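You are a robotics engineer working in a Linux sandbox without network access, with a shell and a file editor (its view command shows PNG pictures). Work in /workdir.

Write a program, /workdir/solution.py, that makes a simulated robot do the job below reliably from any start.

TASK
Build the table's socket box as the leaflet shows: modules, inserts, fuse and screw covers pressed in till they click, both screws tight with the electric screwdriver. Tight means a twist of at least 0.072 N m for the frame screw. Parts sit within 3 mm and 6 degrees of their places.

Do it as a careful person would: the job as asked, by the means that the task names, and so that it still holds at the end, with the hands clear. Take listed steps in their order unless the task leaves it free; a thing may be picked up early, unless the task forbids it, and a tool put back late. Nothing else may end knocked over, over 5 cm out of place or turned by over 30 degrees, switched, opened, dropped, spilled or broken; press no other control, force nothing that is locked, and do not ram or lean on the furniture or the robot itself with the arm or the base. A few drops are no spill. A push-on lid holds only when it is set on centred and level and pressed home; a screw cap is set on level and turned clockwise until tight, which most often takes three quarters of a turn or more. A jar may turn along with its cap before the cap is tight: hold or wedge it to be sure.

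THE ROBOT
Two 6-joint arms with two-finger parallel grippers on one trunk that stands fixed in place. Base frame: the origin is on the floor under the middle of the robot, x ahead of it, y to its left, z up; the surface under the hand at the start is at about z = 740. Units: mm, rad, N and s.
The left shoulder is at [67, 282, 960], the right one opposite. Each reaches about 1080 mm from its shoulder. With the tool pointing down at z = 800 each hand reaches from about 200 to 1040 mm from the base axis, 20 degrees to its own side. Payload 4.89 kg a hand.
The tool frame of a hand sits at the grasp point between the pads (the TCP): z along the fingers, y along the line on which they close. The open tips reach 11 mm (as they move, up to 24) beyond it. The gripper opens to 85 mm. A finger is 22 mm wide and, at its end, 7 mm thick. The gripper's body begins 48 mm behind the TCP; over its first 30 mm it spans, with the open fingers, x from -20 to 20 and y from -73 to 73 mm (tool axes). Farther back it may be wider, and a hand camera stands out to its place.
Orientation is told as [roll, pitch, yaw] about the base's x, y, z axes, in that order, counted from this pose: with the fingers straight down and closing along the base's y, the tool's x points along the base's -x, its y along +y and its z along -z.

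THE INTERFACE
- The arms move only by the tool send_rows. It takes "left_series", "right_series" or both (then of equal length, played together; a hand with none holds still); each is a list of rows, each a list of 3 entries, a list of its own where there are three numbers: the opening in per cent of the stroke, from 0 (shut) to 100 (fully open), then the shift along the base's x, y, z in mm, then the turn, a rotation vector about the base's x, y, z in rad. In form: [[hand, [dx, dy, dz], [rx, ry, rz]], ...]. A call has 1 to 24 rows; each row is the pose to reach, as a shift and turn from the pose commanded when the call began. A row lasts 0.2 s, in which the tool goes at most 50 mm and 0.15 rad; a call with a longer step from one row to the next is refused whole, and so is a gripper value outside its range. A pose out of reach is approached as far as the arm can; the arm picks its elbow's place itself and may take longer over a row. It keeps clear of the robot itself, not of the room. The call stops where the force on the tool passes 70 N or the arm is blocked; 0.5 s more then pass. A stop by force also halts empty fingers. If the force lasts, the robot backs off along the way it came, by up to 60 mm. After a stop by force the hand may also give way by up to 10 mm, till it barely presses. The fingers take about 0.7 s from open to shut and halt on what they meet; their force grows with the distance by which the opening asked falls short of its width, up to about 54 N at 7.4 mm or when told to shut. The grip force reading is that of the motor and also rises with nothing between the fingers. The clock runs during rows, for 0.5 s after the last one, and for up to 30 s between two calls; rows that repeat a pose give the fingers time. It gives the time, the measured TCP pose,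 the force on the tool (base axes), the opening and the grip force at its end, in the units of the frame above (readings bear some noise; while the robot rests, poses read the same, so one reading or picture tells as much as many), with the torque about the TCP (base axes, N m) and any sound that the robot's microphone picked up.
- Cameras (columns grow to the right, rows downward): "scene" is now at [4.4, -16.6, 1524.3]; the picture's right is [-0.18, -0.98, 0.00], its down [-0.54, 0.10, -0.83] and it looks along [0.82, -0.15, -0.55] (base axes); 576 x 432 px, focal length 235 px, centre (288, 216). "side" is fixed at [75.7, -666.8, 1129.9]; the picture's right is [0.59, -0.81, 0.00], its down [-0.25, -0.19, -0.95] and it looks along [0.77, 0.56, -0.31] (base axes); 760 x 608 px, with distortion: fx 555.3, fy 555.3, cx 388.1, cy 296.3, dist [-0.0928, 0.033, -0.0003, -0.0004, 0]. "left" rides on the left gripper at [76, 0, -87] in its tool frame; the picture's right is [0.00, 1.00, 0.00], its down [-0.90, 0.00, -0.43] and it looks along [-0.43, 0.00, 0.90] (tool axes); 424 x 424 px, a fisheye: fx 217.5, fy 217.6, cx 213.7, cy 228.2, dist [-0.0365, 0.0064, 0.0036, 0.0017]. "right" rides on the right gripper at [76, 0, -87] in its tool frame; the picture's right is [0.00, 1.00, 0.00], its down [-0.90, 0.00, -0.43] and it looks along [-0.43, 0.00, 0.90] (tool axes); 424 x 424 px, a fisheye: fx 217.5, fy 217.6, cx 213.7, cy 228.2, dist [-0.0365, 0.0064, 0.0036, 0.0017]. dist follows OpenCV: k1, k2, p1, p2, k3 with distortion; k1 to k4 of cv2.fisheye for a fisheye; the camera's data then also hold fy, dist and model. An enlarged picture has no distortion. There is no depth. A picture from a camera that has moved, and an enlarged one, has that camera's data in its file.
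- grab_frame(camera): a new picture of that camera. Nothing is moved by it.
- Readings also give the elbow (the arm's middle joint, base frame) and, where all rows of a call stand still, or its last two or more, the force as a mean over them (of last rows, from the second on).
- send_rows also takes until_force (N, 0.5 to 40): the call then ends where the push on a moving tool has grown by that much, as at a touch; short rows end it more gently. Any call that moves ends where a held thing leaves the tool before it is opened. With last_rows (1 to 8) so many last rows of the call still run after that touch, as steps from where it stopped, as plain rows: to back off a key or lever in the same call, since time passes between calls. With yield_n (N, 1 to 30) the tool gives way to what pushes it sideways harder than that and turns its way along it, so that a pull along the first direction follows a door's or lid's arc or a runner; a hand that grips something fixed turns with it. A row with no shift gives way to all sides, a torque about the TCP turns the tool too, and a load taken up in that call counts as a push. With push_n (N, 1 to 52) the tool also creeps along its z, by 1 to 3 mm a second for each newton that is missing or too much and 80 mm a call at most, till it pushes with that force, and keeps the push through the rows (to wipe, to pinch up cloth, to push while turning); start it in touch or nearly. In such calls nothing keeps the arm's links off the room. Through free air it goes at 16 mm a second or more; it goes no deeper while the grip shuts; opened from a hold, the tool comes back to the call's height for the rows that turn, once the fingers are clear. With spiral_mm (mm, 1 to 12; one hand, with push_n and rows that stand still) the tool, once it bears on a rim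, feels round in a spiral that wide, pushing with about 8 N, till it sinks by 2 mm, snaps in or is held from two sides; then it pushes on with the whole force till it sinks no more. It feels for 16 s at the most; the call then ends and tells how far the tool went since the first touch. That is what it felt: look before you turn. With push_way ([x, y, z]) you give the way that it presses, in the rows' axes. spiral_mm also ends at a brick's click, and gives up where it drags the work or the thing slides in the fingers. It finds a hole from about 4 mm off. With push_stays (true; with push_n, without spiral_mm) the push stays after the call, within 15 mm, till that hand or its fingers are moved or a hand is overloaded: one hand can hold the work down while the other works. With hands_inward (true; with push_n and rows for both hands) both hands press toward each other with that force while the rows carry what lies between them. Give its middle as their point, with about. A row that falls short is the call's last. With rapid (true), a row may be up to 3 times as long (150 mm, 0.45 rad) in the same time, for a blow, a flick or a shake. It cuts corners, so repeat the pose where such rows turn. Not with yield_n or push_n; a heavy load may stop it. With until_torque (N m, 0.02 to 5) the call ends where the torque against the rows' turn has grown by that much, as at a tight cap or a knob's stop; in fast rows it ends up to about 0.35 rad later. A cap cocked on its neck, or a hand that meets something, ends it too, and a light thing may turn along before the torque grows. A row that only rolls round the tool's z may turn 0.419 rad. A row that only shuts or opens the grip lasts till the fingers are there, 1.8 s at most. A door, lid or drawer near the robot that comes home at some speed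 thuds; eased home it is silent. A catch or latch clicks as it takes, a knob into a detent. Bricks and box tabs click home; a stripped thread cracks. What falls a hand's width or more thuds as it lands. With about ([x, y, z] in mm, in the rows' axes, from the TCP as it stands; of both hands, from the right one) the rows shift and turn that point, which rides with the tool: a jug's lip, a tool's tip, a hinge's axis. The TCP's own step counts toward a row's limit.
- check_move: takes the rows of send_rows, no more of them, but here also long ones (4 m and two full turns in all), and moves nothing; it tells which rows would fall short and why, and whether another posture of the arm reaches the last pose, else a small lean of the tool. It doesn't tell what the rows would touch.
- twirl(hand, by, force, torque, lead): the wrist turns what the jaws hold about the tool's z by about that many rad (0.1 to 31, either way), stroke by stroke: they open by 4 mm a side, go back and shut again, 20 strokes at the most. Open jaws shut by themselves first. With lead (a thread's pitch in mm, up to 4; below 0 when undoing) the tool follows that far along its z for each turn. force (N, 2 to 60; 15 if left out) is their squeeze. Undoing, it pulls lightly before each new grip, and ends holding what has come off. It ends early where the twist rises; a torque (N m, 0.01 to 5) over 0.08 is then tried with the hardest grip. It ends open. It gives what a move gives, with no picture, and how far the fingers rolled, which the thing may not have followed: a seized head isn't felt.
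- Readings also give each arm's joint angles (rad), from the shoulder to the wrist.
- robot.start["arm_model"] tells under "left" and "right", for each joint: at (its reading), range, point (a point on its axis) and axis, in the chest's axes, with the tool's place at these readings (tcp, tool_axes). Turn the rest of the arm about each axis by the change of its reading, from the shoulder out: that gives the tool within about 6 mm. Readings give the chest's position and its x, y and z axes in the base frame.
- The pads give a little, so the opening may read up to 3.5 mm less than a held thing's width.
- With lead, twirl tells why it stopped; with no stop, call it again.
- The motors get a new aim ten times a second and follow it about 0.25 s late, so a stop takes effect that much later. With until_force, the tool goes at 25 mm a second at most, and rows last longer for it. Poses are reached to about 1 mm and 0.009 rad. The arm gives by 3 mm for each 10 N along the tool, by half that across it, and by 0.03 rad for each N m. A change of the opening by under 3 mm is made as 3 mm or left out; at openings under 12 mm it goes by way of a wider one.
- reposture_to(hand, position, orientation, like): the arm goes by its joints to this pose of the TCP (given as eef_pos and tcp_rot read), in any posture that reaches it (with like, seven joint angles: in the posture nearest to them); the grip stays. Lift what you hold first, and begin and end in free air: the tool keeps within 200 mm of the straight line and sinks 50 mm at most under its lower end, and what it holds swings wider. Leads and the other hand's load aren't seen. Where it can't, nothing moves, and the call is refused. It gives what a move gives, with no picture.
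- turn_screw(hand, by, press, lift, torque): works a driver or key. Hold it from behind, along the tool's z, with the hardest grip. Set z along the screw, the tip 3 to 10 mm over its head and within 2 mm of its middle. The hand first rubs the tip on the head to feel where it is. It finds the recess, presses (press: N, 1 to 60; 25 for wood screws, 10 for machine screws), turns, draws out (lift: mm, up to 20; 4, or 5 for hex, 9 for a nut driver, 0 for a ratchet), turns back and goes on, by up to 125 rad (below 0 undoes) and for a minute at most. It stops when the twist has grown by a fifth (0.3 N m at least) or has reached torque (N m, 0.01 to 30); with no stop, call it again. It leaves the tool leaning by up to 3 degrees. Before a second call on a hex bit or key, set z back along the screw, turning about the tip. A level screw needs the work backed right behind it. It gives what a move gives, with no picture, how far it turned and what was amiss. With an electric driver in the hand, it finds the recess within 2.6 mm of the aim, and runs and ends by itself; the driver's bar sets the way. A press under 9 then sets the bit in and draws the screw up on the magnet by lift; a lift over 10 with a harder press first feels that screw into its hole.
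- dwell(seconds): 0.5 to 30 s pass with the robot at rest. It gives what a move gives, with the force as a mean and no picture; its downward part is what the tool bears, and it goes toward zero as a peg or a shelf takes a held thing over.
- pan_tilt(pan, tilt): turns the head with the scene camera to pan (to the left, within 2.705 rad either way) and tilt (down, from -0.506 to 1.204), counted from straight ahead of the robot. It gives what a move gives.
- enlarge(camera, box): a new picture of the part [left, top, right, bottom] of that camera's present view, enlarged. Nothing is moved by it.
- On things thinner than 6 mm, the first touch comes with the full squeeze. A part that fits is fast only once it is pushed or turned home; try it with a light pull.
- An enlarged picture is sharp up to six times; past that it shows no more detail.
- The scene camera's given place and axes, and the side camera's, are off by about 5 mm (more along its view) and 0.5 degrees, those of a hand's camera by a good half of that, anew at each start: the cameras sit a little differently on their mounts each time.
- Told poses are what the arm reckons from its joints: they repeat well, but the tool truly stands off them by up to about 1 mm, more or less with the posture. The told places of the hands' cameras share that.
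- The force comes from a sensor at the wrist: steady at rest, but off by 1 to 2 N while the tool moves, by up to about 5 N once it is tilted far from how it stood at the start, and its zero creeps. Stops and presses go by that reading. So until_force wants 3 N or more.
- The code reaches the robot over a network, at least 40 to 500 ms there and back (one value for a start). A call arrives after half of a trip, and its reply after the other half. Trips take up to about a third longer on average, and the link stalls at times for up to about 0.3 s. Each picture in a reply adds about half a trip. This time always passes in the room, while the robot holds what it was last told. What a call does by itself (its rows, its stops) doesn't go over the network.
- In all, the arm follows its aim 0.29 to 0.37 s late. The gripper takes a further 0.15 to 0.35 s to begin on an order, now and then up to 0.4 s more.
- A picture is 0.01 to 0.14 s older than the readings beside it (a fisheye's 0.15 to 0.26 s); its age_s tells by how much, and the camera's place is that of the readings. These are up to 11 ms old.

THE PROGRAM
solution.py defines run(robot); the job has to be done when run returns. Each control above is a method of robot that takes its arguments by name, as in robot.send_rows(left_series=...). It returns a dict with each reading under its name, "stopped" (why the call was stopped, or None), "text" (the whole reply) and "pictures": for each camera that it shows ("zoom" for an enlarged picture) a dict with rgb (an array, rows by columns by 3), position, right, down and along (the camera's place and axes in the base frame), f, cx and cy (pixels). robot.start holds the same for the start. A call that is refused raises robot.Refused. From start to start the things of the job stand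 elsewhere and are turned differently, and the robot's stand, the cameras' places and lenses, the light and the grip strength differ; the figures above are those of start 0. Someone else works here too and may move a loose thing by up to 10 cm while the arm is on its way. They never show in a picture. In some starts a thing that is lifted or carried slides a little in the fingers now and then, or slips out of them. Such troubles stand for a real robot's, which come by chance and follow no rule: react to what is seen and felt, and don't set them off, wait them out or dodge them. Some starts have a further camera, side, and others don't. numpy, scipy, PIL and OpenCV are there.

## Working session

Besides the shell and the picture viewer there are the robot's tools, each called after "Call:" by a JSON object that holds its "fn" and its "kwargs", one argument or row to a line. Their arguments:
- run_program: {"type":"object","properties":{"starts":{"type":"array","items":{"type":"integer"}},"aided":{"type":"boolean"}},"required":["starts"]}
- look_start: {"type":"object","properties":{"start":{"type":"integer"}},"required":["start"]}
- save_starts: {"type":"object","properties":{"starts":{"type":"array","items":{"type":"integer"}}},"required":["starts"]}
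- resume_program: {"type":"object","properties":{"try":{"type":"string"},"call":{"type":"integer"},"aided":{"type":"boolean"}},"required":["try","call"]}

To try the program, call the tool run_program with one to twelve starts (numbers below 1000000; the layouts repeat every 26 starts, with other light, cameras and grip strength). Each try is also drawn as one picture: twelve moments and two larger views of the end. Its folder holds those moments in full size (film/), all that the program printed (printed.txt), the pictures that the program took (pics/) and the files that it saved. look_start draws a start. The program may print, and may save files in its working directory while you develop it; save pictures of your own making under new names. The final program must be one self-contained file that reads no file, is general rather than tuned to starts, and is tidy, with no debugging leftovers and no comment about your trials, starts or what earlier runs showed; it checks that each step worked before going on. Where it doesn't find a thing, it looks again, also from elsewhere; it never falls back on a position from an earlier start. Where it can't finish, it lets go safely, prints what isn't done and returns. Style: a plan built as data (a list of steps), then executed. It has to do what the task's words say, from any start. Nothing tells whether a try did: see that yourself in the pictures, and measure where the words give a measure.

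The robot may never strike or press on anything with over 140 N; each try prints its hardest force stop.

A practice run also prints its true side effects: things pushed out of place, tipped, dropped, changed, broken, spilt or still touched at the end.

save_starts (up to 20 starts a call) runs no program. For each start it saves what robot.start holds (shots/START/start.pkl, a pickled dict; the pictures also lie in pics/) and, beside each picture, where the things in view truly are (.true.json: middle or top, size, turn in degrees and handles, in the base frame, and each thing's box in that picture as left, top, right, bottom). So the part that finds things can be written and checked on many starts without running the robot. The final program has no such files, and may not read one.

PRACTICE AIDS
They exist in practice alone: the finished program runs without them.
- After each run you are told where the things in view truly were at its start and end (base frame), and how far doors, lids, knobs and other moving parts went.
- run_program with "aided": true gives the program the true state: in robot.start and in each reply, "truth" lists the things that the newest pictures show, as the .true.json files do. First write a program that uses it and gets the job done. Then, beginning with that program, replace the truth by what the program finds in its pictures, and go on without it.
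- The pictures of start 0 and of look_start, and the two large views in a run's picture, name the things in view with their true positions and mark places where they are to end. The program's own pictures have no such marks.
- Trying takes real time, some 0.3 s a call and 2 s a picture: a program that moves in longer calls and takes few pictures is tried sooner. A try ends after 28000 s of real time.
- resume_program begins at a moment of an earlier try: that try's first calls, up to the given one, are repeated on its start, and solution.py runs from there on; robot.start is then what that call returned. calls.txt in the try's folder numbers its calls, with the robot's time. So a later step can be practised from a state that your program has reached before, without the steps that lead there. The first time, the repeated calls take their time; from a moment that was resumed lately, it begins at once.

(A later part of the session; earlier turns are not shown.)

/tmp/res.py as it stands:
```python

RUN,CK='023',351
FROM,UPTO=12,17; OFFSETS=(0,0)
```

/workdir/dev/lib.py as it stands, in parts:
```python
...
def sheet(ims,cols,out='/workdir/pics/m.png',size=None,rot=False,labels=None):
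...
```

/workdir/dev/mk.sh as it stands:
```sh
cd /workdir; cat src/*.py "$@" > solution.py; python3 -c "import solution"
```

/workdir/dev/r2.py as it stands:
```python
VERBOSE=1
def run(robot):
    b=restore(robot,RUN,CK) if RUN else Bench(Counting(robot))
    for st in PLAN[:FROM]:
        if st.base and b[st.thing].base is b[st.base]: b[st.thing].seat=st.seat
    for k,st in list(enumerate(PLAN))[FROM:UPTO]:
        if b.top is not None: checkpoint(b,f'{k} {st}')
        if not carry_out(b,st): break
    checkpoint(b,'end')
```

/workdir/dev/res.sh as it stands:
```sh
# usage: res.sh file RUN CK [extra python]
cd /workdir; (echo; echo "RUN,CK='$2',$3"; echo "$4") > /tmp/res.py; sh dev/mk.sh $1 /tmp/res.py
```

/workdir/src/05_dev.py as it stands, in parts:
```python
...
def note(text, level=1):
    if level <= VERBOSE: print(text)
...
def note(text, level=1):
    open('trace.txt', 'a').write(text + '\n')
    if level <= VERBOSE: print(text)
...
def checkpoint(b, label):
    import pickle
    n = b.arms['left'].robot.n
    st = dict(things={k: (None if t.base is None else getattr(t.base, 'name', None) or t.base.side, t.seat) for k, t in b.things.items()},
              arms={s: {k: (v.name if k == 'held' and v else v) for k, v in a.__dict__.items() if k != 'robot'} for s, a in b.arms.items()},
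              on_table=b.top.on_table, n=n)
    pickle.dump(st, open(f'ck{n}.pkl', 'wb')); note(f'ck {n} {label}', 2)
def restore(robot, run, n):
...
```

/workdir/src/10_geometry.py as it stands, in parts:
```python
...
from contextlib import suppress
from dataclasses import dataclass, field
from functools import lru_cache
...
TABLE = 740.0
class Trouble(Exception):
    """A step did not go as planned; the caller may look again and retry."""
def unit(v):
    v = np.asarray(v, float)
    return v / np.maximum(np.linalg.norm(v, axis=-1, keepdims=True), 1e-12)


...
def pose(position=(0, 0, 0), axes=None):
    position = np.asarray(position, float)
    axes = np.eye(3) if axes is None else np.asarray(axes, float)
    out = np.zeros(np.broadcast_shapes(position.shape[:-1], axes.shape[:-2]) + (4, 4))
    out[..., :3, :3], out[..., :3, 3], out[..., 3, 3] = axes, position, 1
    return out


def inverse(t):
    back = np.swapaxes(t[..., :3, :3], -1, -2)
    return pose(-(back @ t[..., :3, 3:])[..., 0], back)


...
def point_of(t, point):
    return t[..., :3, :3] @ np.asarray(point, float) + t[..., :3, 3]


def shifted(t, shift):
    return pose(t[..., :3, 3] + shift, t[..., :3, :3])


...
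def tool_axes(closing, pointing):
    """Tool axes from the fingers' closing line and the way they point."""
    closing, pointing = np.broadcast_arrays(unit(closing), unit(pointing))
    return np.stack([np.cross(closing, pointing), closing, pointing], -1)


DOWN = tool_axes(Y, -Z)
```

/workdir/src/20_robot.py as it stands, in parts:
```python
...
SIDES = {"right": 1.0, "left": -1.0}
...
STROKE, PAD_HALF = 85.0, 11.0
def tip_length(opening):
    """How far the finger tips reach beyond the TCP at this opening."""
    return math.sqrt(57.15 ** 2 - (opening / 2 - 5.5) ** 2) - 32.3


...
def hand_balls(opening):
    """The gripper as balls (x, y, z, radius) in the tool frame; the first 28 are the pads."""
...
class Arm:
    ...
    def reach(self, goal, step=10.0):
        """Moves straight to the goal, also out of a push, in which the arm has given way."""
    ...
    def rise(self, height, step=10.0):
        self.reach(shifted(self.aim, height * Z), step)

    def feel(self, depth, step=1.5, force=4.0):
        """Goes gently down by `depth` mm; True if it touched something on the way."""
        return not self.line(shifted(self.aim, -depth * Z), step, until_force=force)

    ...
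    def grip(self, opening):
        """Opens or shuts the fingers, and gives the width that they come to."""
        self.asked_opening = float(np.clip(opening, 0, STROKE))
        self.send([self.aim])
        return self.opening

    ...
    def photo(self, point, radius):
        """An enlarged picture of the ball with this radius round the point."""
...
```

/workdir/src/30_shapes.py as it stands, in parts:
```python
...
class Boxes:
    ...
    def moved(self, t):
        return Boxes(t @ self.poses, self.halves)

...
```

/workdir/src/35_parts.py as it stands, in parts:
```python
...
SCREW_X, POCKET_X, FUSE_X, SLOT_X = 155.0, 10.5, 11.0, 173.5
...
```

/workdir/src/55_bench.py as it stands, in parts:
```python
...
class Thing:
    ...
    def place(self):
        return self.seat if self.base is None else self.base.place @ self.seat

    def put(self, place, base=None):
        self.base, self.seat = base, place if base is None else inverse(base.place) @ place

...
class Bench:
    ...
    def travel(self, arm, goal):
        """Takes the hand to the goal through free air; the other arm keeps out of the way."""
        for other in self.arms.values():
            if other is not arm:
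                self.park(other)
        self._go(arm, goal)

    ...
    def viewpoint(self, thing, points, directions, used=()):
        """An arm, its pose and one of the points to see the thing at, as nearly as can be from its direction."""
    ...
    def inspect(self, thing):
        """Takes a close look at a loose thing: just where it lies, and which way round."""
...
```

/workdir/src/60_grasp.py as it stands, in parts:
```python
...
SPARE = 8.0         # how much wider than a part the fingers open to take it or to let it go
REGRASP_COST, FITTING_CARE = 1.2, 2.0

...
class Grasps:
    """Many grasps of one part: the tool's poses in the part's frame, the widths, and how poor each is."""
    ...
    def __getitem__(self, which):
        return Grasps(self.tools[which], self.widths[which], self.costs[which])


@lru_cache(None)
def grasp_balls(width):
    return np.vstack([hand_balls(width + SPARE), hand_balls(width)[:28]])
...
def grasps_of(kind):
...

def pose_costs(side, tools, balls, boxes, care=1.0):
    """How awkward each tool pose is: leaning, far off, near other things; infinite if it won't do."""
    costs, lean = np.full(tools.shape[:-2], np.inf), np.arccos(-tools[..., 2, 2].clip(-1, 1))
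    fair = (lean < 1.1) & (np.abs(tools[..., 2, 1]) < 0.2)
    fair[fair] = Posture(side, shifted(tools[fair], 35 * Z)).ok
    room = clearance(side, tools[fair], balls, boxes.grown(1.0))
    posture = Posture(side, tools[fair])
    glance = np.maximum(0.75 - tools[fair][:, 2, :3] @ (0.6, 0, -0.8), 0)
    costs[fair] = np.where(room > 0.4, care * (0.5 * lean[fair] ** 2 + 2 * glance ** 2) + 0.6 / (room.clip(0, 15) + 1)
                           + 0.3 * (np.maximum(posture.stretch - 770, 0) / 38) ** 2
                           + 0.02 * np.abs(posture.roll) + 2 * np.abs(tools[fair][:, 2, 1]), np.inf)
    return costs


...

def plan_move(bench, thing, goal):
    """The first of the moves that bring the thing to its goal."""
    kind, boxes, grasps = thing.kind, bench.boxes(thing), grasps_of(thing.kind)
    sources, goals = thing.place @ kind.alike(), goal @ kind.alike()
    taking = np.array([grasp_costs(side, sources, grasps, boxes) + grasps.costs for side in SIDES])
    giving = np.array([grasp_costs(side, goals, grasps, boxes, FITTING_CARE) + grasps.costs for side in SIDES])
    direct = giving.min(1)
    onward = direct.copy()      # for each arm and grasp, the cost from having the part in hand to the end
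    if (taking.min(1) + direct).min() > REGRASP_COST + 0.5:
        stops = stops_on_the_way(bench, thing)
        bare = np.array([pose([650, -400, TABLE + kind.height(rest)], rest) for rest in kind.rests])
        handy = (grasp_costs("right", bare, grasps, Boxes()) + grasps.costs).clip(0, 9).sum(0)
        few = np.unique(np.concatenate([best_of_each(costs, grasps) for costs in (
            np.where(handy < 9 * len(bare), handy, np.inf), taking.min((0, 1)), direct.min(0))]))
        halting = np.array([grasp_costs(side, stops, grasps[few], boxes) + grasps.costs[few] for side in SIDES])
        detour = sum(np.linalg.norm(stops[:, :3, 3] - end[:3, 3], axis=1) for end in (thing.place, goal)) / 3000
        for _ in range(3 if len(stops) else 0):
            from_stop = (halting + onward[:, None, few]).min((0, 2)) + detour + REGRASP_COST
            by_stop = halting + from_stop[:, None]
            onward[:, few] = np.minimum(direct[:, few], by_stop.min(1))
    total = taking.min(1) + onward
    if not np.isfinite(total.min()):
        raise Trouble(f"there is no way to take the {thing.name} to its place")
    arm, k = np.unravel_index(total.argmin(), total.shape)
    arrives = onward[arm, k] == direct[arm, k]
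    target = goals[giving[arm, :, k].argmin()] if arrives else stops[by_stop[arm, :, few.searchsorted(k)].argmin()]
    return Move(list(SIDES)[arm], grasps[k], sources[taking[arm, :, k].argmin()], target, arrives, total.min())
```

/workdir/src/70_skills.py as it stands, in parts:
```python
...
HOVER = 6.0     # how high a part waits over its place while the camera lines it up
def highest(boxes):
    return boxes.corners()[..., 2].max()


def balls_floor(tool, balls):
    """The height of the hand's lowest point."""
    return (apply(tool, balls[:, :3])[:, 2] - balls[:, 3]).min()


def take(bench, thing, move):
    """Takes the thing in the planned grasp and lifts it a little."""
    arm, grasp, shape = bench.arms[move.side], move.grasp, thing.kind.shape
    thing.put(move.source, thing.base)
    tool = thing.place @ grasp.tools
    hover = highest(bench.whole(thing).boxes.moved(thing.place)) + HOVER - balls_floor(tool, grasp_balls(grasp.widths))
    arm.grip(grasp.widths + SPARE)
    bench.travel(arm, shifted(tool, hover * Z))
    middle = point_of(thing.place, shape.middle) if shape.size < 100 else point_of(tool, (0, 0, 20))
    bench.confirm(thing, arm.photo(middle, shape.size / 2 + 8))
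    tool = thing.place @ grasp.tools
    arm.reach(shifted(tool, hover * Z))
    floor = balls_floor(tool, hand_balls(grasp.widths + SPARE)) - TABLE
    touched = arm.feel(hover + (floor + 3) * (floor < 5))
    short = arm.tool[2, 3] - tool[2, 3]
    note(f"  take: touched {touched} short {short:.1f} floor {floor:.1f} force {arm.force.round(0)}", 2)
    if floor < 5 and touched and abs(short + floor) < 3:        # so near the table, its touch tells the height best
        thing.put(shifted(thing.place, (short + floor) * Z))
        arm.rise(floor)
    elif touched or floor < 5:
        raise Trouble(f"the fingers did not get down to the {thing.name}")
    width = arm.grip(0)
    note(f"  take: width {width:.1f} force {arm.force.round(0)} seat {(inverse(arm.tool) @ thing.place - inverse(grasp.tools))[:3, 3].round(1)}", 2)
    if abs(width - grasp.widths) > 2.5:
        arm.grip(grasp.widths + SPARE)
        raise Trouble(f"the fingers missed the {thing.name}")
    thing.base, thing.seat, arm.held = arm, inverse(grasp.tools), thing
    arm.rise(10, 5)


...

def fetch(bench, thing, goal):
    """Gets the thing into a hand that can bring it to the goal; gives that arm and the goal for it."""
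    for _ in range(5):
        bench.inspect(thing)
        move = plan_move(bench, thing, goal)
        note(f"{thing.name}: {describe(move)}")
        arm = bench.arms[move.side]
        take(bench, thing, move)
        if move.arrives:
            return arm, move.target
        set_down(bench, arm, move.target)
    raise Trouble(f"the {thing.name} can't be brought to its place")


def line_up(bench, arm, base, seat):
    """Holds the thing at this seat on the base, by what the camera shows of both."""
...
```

View /workdir/pics/m.png

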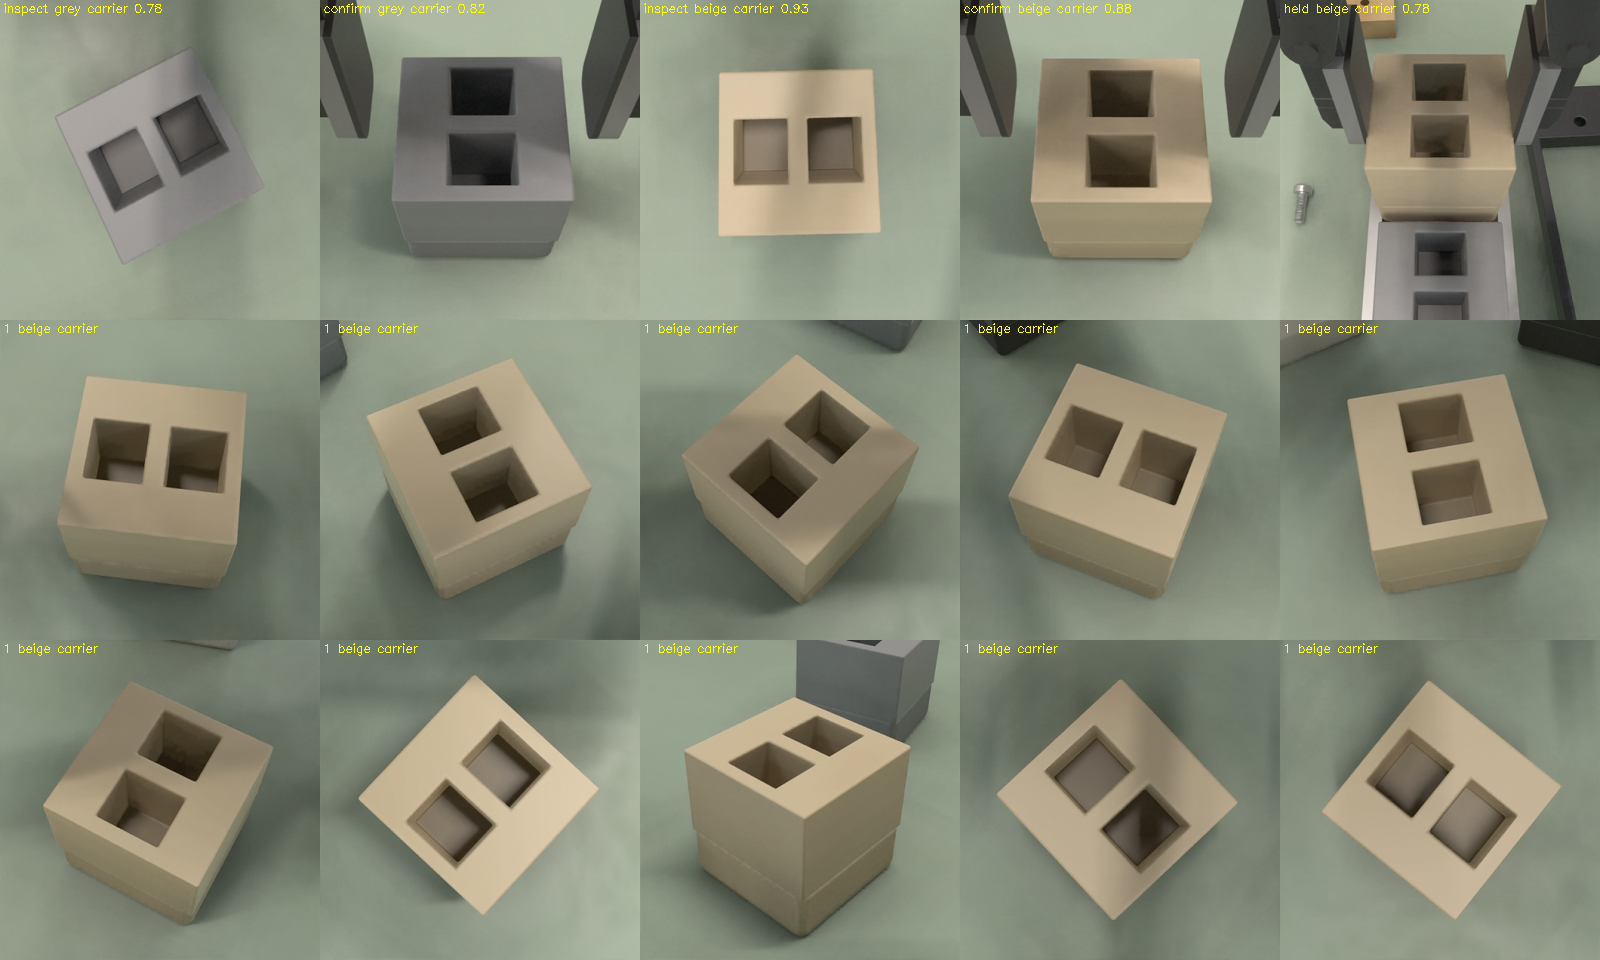

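```bash
cd /workdir && ls runs/00[2-6]*/pics | head -60 | tr '\n' ' '; sh dev/res.sh dev/r2.py 023 351 "FROM,UPTO=12,13; OFFSETS=(0,0); PLAN[12].seat=PLAN[13].seat"
```

```text
runs/002_start1/pics: 000_left.json 000_left.png 000_right.json 000_right.png 000_scene.json 000_scene.png 000_side.json 000_side.png  runs/003_start0/pics: 000_left.json 000_left.png 000_right.json 000_right.png 000_scene.json 000_scene.png 000_side.json 000_side.png 001_zoom.json 001_zoom.png 002_zoom.json 002_zoom.png 003_zoom.json 003_zoom.png 004_zoom.json 004_zoom.png 005_zoom.json 005_zoom.png 006_zoom.json 006_zoom.png  runs/004_start0/pics: 000_left.json 000_left.png 000_right.json 000_right.png 000_scene.json 000_scene.png 000_side.json 000_side.png 003_left.json 003_left.png 004_zoom.json 004_zoom.png 005_zoom.json 005_zoom.png 007_zoom.json 007_zoom.png 008_zoom.json 008_zoom.png 009_zoom.json 009_zoom.png 010_zoom.json 010_zoom.png 011_zoom.json 011_zoom.png 012_zoom.json 012_zoom.png 013_zoom.json 
```

Call:
{"fn": "resume_program", "kwargs": {
  "try": "runs/023_start6",
  "call": 351,
  "aided": true
}}

```text
start 6: the program ran to its end; ended at 749 s after 28 calls; force stops 0; side effects: none; picture: runs/026_start6/film.png
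truly, at the start (base frame, mm): socket box housing middle [796.0, 59.0, 760.0], turned -94.0 degrees; power inlet middle [922.0, -59.0, 753.0], turned 177.0 degrees; cable grommet middle [709.0, -197.0, 753.0], turned -30.0 degrees; trim frame middle [710.0, 50.0, 745.0], turned -90.0 degrees; switch module middle [854.0, 348.0, 763.0], turned -163.0 degrees; mains module middle [669.0, 453.0, 762.0], turned 22.0 degrees; mains module middle [919.0, 504.0, 762.0], turned -17.0 degrees; charger module middle [888.0, 236.0, 762.0], turned 167.0 degrees; grey jack carrier middle [756.0, 309.0, 762.0], turned 27.0 degrees; beige jack carrier middle [751.0, 417.0, 762.0], turned -163.0 degrees; blue network insert middle [657.0, -360.0, 747.0], turned 164.0 degrees; yellow network insert middle [653.0, 29.0, 747.0], turned 171.0 degrees; purple video insert middle [746.0, -362.0, 747.0], turned 128.0 degrees; green audio insert middle [909.0, -5.0, 747.0], turned -148.0 degrees; fuse carrier middle [729.0, -267.0, 746.0], turned 6.0 degrees; frame screw middle [655.0, -110.0, 744.0], turned -58.0 degrees
truly, at the end (base frame, mm): socket box housing middle [796.0, 59.0, 760.0], turned -94.0 degrees; power inlet middle [806.0, 232.0, 767.0], turned 87.0 degrees; cable grommet middle [785.0, -114.0, 767.0], turned -94.0 degrees; trim frame middle [710.0, 50.0, 745.0], turned -90.0 degrees; switch module middle [803.0, 181.0, 771.0], turned -93.0 degrees; mains module middle [800.0, 133.0, 770.0], turned -94.0 degrees; mains module middle [797.0, 84.0, 770.0], turned -94.0 degrees; charger module middle [794.0, 35.0, 770.0], turned 86.0 degrees; grey jack carrier middle [791.0, -14.0, 770.0], turned -94.0 degrees; beige jack carrier middle [788.0, -63.0, 770.0], turned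 87.0 degrees; blue network insert middle [792.0, -4.0, 782.0], turned -94.0 degrees; yellow network insert middle [791.0, -25.0, 782.0], turned 86.0 degrees; purple video insert middle [788.0, -74.0, 782.0], turned -91.0 degrees; green audio insert middle [909.0, -5.0, 747.0], turned -148.0 degrees; fuse carrier middle [803.0, 170.0, 784.0], turned -168.0 degrees; frame screw middle [655.0, -110.0, 744.0], turned -58.0 degrees
purple insert: r w17 60>-30 c2.5
  in: touched True sunk 1.2 of 11.4 force [-1. -0. -1.] []
  push {}: sunk 13.1 moved [ -0.1  -0.2 -12. ]  []
  press right lean 0: first 0.6, at 30 N -0.9 [-6. -2. 29.] ['heard: snap']
```

```bash
cd /workdir && for r in 004_start0 005_start0 006_start2 007_start1; do echo $r $(ls runs/$r/pics/*.png | wc -l) $(ls runs/$r | head -12 | tr '\n' ' '); done; python3 - <<'E'
exec(open('/workdir/dev/lib.py').read())
fs=sorted(glob.glob('/workdir/runs/004_start0/pics/*zoom.png')+glob.glob('/workdir/runs/005_start0/pics/*zoom.png'))
print(len(fs))
sheet([cv2.imread(f)[:,:,::-1] for f in fs[:48]],12,size=130,labels=[f[16:17]+'/'+f[-12:-9] for f in fs])
E
```

```text
004_start0 17 calls.txt film film.png pics printed.txt solution.py
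005_start0 22 calls.txt film film.png pics printed.txt solution.py
006_start2 25 calls.txt film film.png pics printed.txt solution.py
007_start1 7 calls.txt film film.png pics printed.txt solution.py
30
```

View /workdir/pics/m.png

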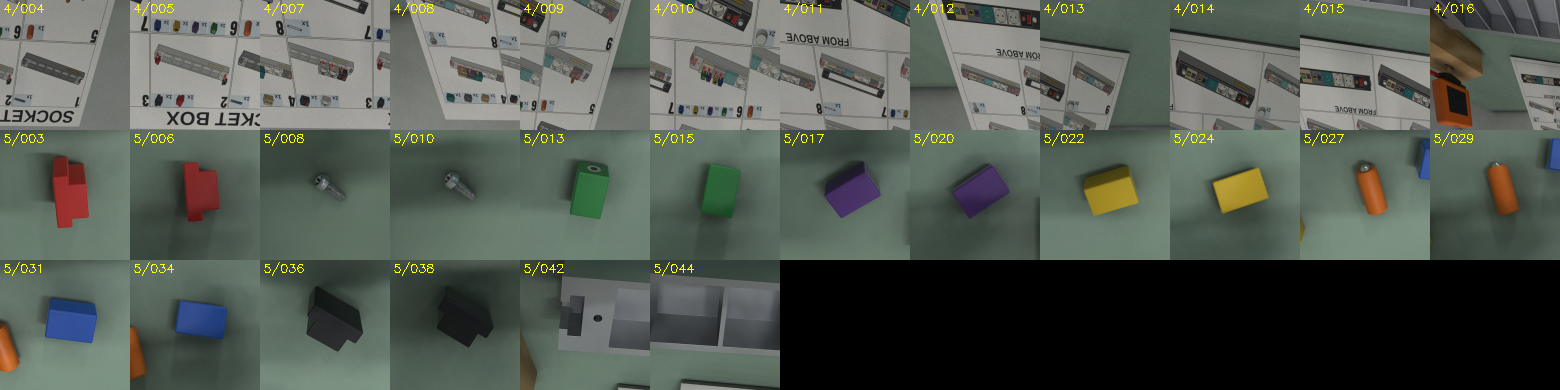

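```bash
cd /workdir && python3 - <<'E'
exec(open('/workdir/dev/lib.py').read())
fs=[f'/workdir/runs/004_start0/pics/{n}_zoom.png' for n in ('008','010','011','012','014','015')]
sheet([(255*(cv2.imread(f)[:,:,::-1]/200.).clip(0,1)).astype('u1') for f in fs],3,size=530,rot=True)
E
```

```text
(no output)
```

View /workdir/pics/m.png

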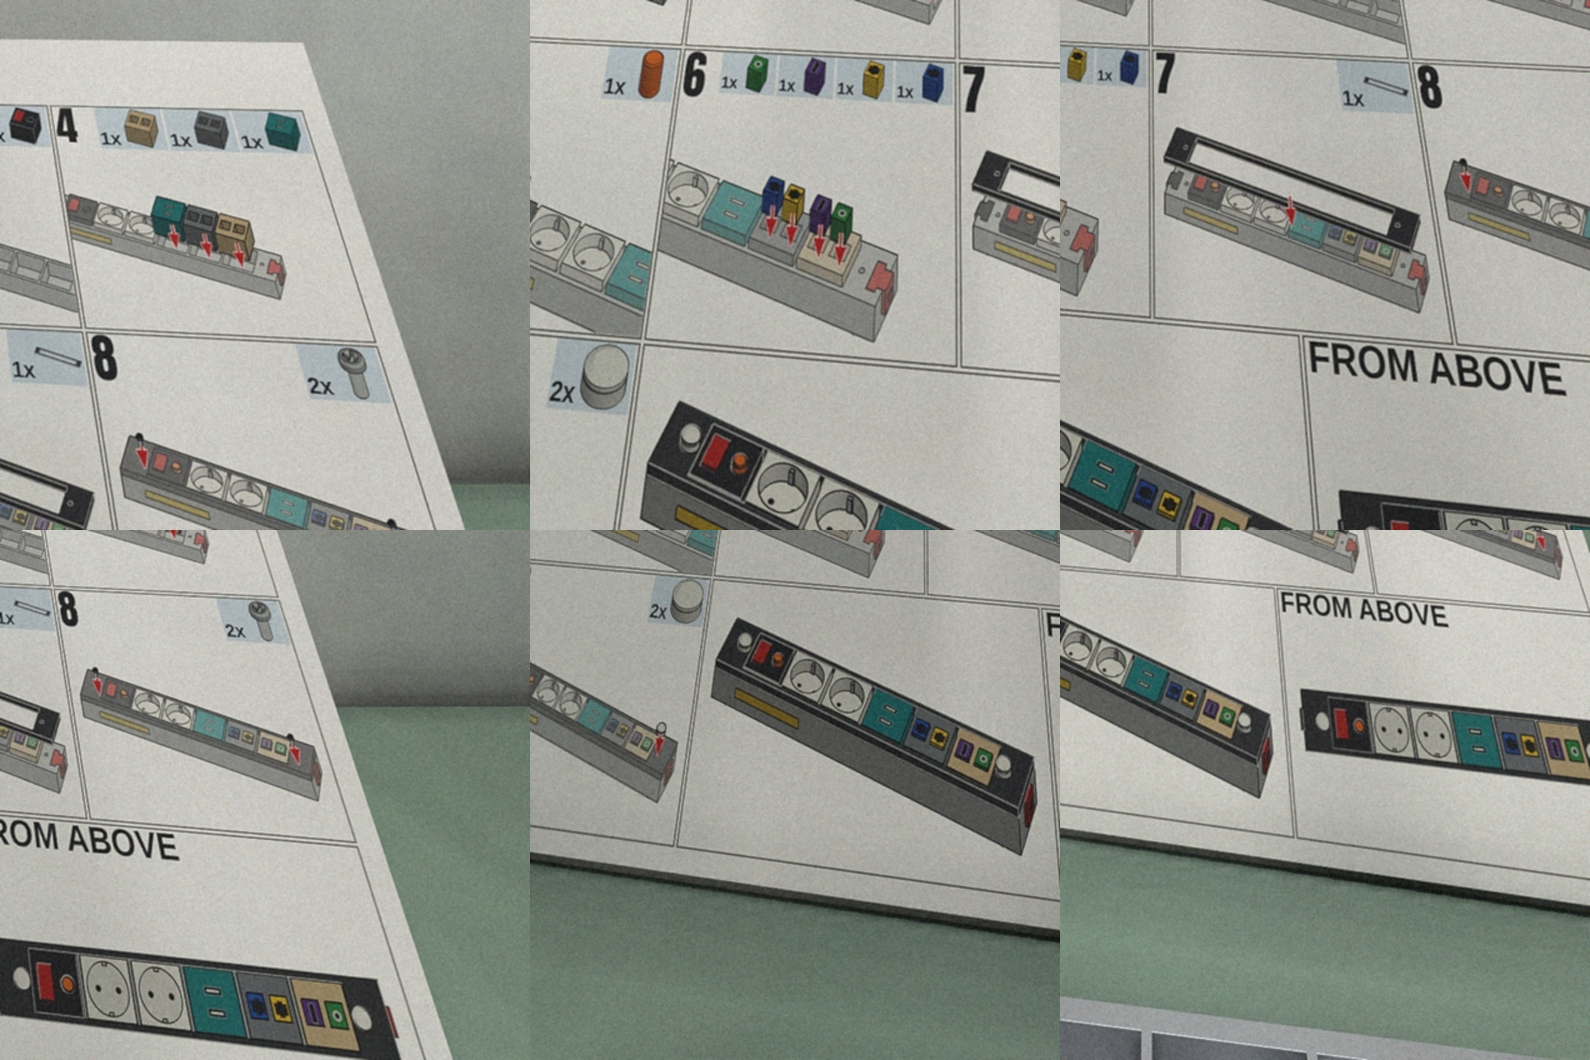

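```bash
cd /workdir && cat > dev/e9.py <<'E'
def run(robot):
    b=restore(robot,RUN,CK); L=b['leaflet']; arm=b.arms['right']
    arm.grip(STROKE)
    p=point_of(L.place,(130,25,55))
    a,tool,_=b.viewpoint(L,[p-8*X],[unit(np.array([-1,0,0.8]))]); b.travel(a,tool)
    cv2.imwrite('leaf.png',a.photo(p,70).rgb[::-1,::-1,::-1])
    H=b['housing']; p=point_of(H.place,(110,0,35))
    b.travel(arm,pose(p+(-20,0,50),DOWN)); 
E
tail -1 runs/026_start6/trace.txt; sh dev/res.sh dev/e9.py 026 379
```

```text
ck 379 end
```

Call:
{"fn": "resume_program", "kwargs": {
  "try": "runs/026_start6",
  "call": 379,
  "aided": true
}}

```text
start 6: the program ran to its end; ended at 757 s after 4 calls; force stops 0; side effects: none; picture: runs/027_start6/film.png
truly, at the start (base frame, mm): socket box housing middle [796.0, 59.0, 760.0], turned -94.0 degrees; power inlet middle [922.0, -59.0, 753.0], turned 177.0 degrees; cable grommet middle [709.0, -197.0, 753.0], turned -30.0 degrees; trim frame middle [710.0, 50.0, 745.0], turned -90.0 degrees; switch module middle [854.0, 348.0, 763.0], turned -163.0 degrees; mains module middle [669.0, 453.0, 762.0], turned 22.0 degrees; mains module middle [919.0, 504.0, 762.0], turned -17.0 degrees; charger module middle [888.0, 236.0, 762.0], turned 167.0 degrees; grey jack carrier middle [756.0, 309.0, 762.0], turned 27.0 degrees; beige jack carrier middle [751.0, 417.0, 762.0], turned -163.0 degrees; blue network insert middle [657.0, -360.0, 747.0], turned 164.0 degrees; yellow network insert middle [653.0, 29.0, 747.0], turned 171.0 degrees; purple video insert middle [746.0, -362.0, 747.0], turned 128.0 degrees; green audio insert middle [909.0, -5.0, 747.0], turned -148.0 degrees; fuse carrier middle [729.0, -267.0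, 746.0], turned 6.0 degrees; frame screw middle [655.0, -110.0, 744.0], turned -58.0 degrees
truly, at the end (base frame, mm): socket box housing middle [796.0, 59.0, 760.0], turned -94.0 degrees; power inlet middle [806.0, 232.0, 767.0], turned 87.0 degrees; cable grommet middle [785.0, -114.0, 767.0], turned -94.0 degrees; trim frame middle [710.0, 50.0, 745.0], turned -90.0 degrees; switch module middle [803.0, 181.0, 771.0], turned -93.0 degrees; mains module middle [800.0, 133.0, 770.0], turned -94.0 degrees; mains module middle [797.0, 84.0, 770.0], turned -94.0 degrees; charger module middle [794.0, 35.0, 770.0], turned 86.0 degrees; grey jack carrier middle [791.0, -14.0, 770.0], turned -94.0 degrees; beige jack carrier middle [788.0, -63.0, 770.0], turned 87.0 degrees; blue network insert middle [792.0, -4.0, 782.0], turned -94.0 degrees; yellow network insert middle [791.0, -25.0, 782.0], turned 86.0 degrees; purple video insert middle [788.0, -74.0, 782.0], turned -91.0 degrees; green audio insert middle [909.0, -5.0, 747.0], turned -148.0 degrees; fuse carrier middle [803.0, 170.0, 784.0], turned -168.0 degrees; frame screw middle [655.0, -110.0, 744.0], turned -58.0 degrees
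```

```bash
cd /workdir && python3 -c "
import cv2,numpy as np
im=cv2.imread('/workdir/runs/027_start6/film.png')[600:,640:]; l=cv2.imread('/workdir/runs/027_start6/leaf.png')
im=cv2.resize(im,None,fx=1.7,fy=1.7,interpolation=cv2.INTER_CUBIC); l=cv2.resize(l,(im.shape[0],im.shape[0]))
cv2.imwrite('/workdir/pics/m.png',np.hstack([l,im[:,150:-130]]))"
```

```text
(no output)
```

View /workdir/pics/m.png

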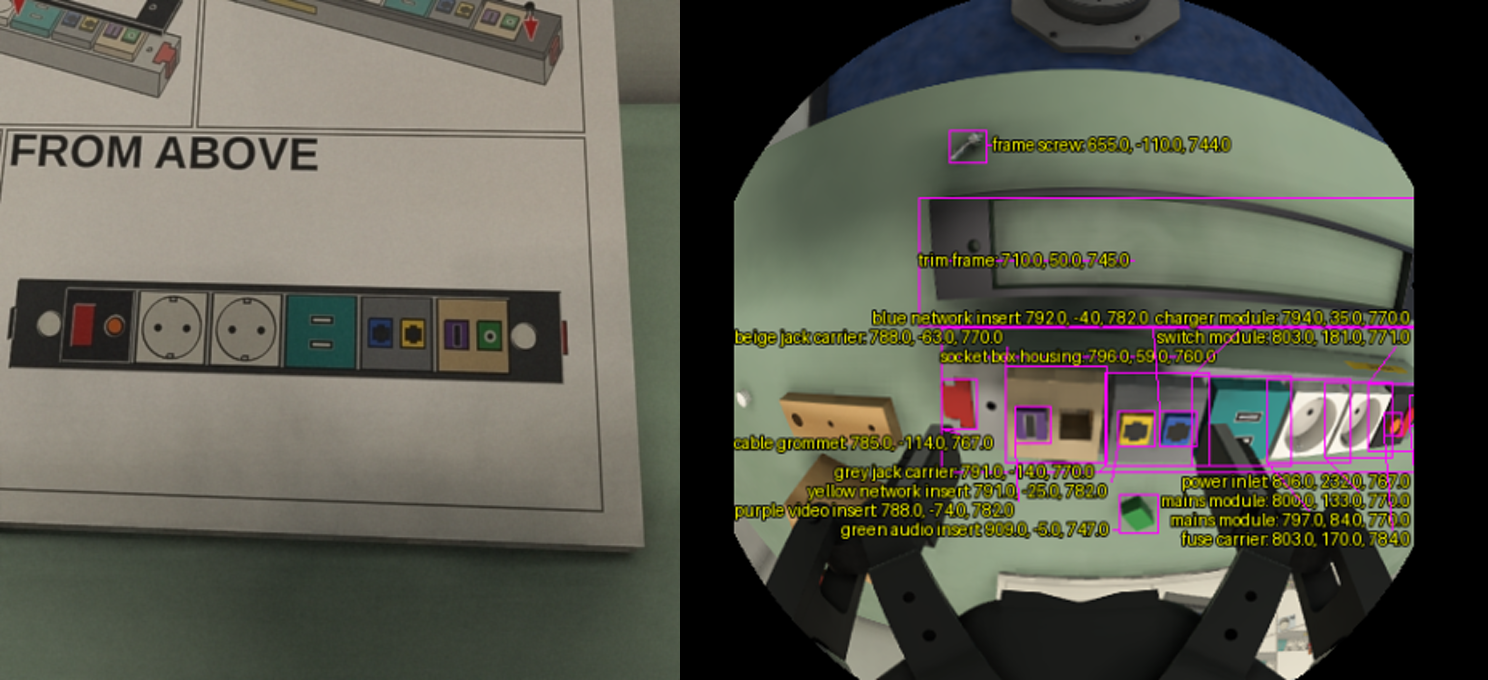

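```bash
cd /workdir && python3 - <<'E'
p='/workdir/src/60_grasp.py'; s=open(p).read()
s=s.replace('''        return Grasps(self.tools[which], self.widths[which], self.costs[which])
''','''        return Grasps(self.tools[which], self.widths[which], self.costs[which])

    def __add__(self, other):
        return Grasps(*map(np.concatenate, zip(astuple(self), astuple(other))))
''')
s=s.replace('''def pose_costs(side''','''def nips_of(kind):
    """Grasps from straight above, by the top edge alone."""
    rows = [(pose((0, 0, kind.top - NIP + tip_length(hold.width)), tool_axes(sign * hold.closing, -Z)), hold.width, 0.0)
            for hold in kind.holds if not hold.closing[2] for sign in (1, -1)]
    return Grasps(*map(np.array, zip(*rows)))


def pose_costs(side''')
s=s.replace("REGRASP_COST, FITTING_CARE","NIP = 2.7           # how far down the fingers reach on an insert that is to go all the way in with them\nREGRASP_COST, FITTING_CARE")
s=s.replace('''def plan_move(bench, thing, goal):
    """The first of the moves that bring the thing to its goal."""
    kind, boxes, grasps = thing.kind, bench.boxes(thing), grasps_of(thing.kind)
''','''def plan_move(bench, thing, goal, last=None):
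    """The first of the moves that bring the thing to its goal, in one of the `last` grasps if these are given."""
    kind, boxes, grasps = thing.kind, bench.boxes(thing), grasps_of(thing.kind)
    unfit = np.zeros(len(grasps.costs))
    if last:
        grasps, unfit = grasps + last, np.append(unfit + np.inf, np.zeros(len(last.costs)))
''')
s=s.replace("FITTING_CARE) + grasps.costs for side in SIDES])","FITTING_CARE) + grasps.costs + unfit for side in SIDES])")
open(p,'w').write(s)
p='/workdir/src/10_geometry.py'; s=open(p).read()
s=s.replace("import dataclass, field","import astuple, dataclass, field")
open(p,'w').write(s)
p='/workdir/src/70_skills.py'; s=open(p).read()
s=s.replace("def fetch(bench, thing, goal):","def fetch(bench, thing, goal, last=None):").replace("plan_move(bench, thing, goal)","plan_move(bench, thing, goal, last)")
s=s.replace('''    floor = balls_floor(tool, hand_balls(grasp.widths + SPARE)) - TABLE
''','''    floor = balls_floor(tool, hand_balls(grasp.widths + SPARE)) - TABLE
    if hover < HOVER + NIP + 0.5 and floor > 5:     # for so slight a hold, a touch of the top tells the height
        arm.grip(0)
        if not arm.feel(HOVER + 3, 0.8, 3):
            raise Trouble(f"the fingers don't meet the {thing.name}")
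        error = balls_floor(arm.tool, hand_balls(0)) - highest(shape.boxes.moved(thing.place))
        note(f"  top touch {error:.2f}")
        thing.put(shifted(thing.place, error * Z))
        tool = shifted(tool, error * Z)
        arm.reach(shifted(tool, hover * Z))
        arm.grip(grasp.widths + SPARE)
''')
open(p,'w').write(s)
E
cat > dev/e10.py <<'E'
VERBOSE=2
def run(robot):
    b=restore(robot,RUN,CK); c=b['beige carrier']; t=b['purple insert']; b.inspect(c); print('carrier yaw',np.degrees(np.arctan2(c.place[1,0],c.place[0,0])))
    seat=pose((-POCKET_X,0,12)); goal=shifted(c.place@seat,5*Z)
    arm,target=fetch(b,t,goal,nips_of(t.kind)); checkpoint(b,'nipped')
    axes=(inverse(goal)@target)[:3,:3]
    for x in (-1,1,-1,1):
        s=pose((x*POCKET_X,0,12),axes)
        line_up(b,arm,c,shifted(s,(23+HOVER)*Z)); over=arm.aim
        for k in range(2):
            a=arm.feel(HOVER+23-5 if k==0 else 0.1); z0=arm.tool[2,3]
            tt=arm.feel(8,0.6,3)
            print(x,a,tt,'z',arm.tool[2,3].round(2),'above seat',(t.place[2,3]-(c.place@s)[2,3]).round(2),arm.force.round(1),arm.sounds)
            arm.rise(4)
        arm.reach(over)
    checkpoint(b,'end')
E
sh dev/res.sh dev/e10.py 023 205
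```

```text
(no output)
```

Call:
{"fn": "resume_program", "kwargs": {
  "try": "runs/023_start6",
  "call": 205,
  "aided": true
}}

```text
start 6: the program ran to its end; ended at 564 s after 77 calls; force stops 1, the hardest at 70 N; side effects: tbox purple is still touched; picture: runs/028_start6/film.png
truly, at the start (base frame, mm): socket box housing middle [796.0, 59.0, 760.0], turned -94.0 degrees; power inlet middle [922.0, -59.0, 753.0], turned 177.0 degrees; cable grommet middle [709.0, -197.0, 753.0], turned -30.0 degrees; trim frame middle [710.0, 50.0, 745.0], turned -90.0 degrees; switch module middle [854.0, 348.0, 763.0], turned -163.0 degrees; mains module middle [669.0, 453.0, 762.0], turned 22.0 degrees; mains module middle [919.0, 504.0, 762.0], turned -17.0 degrees; charger module middle [888.0, 236.0, 762.0], turned 167.0 degrees; grey jack carrier middle [756.0, 309.0, 762.0], turned 27.0 degrees; beige jack carrier middle [751.0, 417.0, 762.0], turned -163.0 degrees; blue network insert middle [657.0, -360.0, 747.0], turned 164.0 degrees; yellow network insert middle [653.0, 29.0, 747.0], turned 171.0 degrees; purple video insert middle [746.0, -362.0, 747.0], turned 128.0 degrees; green audio insert middle [909.0, -5.0, 747.0], turned -148.0 degrees; fuse carrier middle [729.0, -267.0, 746.0], turned 6.0 degrees; frame screw middle [655.0, -110.0, 744.0], turned -58.0 degrees
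truly, at the end (base frame, mm): socket box housing middle [796.0, 59.0, 760.0], turned -94.0 degrees; power inlet middle [806.0, 232.0, 767.0], turned 87.0 degrees; cable grommet middle [785.0, -114.0, 767.0], turned -94.0 degrees; trim frame middle [710.0, 50.0, 745.0], turned -90.0 degrees; switch module middle [803.0, 181.0, 771.0], turned -93.0 degrees; mains module middle [800.0, 133.0, 770.0], turned -94.0 degrees; mains module middle [797.0, 84.0, 770.0], turned -94.0 degrees; charger module middle [794.0, 35.0, 770.0], turned 86.0 degrees; grey jack carrier middle [791.0, -14.0, 770.0], turned -94.0 degrees; beige jack carrier middle [750.0, 416.0, 762.0], turned -163.0 degrees; blue network insert middle [657.0, -360.0, 747.0], turned 164.0 degrees; yellow network insert middle [653.0, 29.0, 747.0], turned 171.0 degrees; purple video insert middle [759.0, 419.0, 804.0], turned 17.0 degrees; green audio insert middle [909.0, -5.0, 747.0], turned -148.0 degrees; fuse carrier middle [729.0, -267.0, 746.0], turned 6.0 degrees; frame screw middle [655.0, -110.0, 744.0], turned -58.0 degrees
  #0 inspect beige carrier 0.92 [0.1 0.8 0.2]
carrier yaw 16.589011600252316
  #1 inspect purple insert 0.95 [-0.5  0.7  0.1]
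purple insert: r w17 -30>60 c2.9 via [ 686. -200.] z1
  #2 confirm purple insert 0.92 [ 1.8 -1.7 -0.3]
  take: touched True short -3.0 floor 2.6 force [-1. -0.  1.]
  take: width 16.8 force [-1. -0.  0.] seat [-0.5 -0.1 -0.6]
  #3 held 0.54 [-0.6 -0.1 -0.5] -0.1 true-est [ 0.7 -0.6 -1. ] tilt 1/0
  set down True 0.9
  #4 inspect purple insert 0.60 [-0.4 -0.  -0.4]
purple insert: l w17 1>0 c0.2
  #5 confirm purple insert 0.87 [ 1.  -1.2 -2.1]
  top touch 1.47
  take: touched False short -0.2 floor 21.1 force [1. 1. 0.]
  take: width 16.8 force [1. 1. 0.] seat [-0.3 -0.5 -0.2]
ck 242 nipped
  #6 held 0.93 [ 0.3 -0.2  0.1] 0.0 true-est [0.2 0.5 1. ] tilt 1/0
  #7 confirm beige carrier 0.88 [-0.1 -0.6 -0.1]
  line up [-0.34  0.04 -0.03] 0.009
-1 False True z 808.2 above seat 0.02 [1. 1. 1.] ['heard: snap']
-1 False True z 808.2 above seat 0.02 [1.4 0.4 0.6] ['heard: snap']
  #8 held 0.90 [ 0.1  0.  -0.1] 0.0 true-est [-0.2 -0.   1.6] tilt 1/0
  #9 confirm beige carrier 0.88 [-0.4 -0.1  0.4]
  line up [0.   0.48 1.14] 0.005
1 False True z 809.4 above seat 0.86 [ 0.9  0.  -0.3] ['heard: snap']
1 False True z 809.4 above seat 0.86 [ 1.3  0.3 -0.7] ['heard: snap']
  #10 held 0.93 [-0. -0. -0.] 0.0 true-est [0.3 0.  1.2] tilt 1/0
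  #11 confirm beige carrier 0.86 [-0.9 -0.3  0.3]
  line up [-0.56 -0.83 -0.15] 0.007
-1 False True z 808.2 above seat -0.45 [1.6 0.1 0.7] ['heard: snap']
-1 False True z 808.0 above seat -0.65 [1.6 0.3 0.4] ['heard: snap']
  #12 held 0.92 [ 0.  0. -0.] 0.0 true-est [-0.1  0.5  0.9] tilt 1/0
  #13 confirm beige carrier 0.89 [-0.3  0.  -0. ]
  line up [-0.2  -0.35 -0.32] 0.006
1 False True z 809.4 above seat 0.62 [0.8 0.2 0.3] ['heard: snap']
1 False True z 809.5 above seat 0.72 [1.  0.4 0.2] ['heard: snap']
ck 282 end
```

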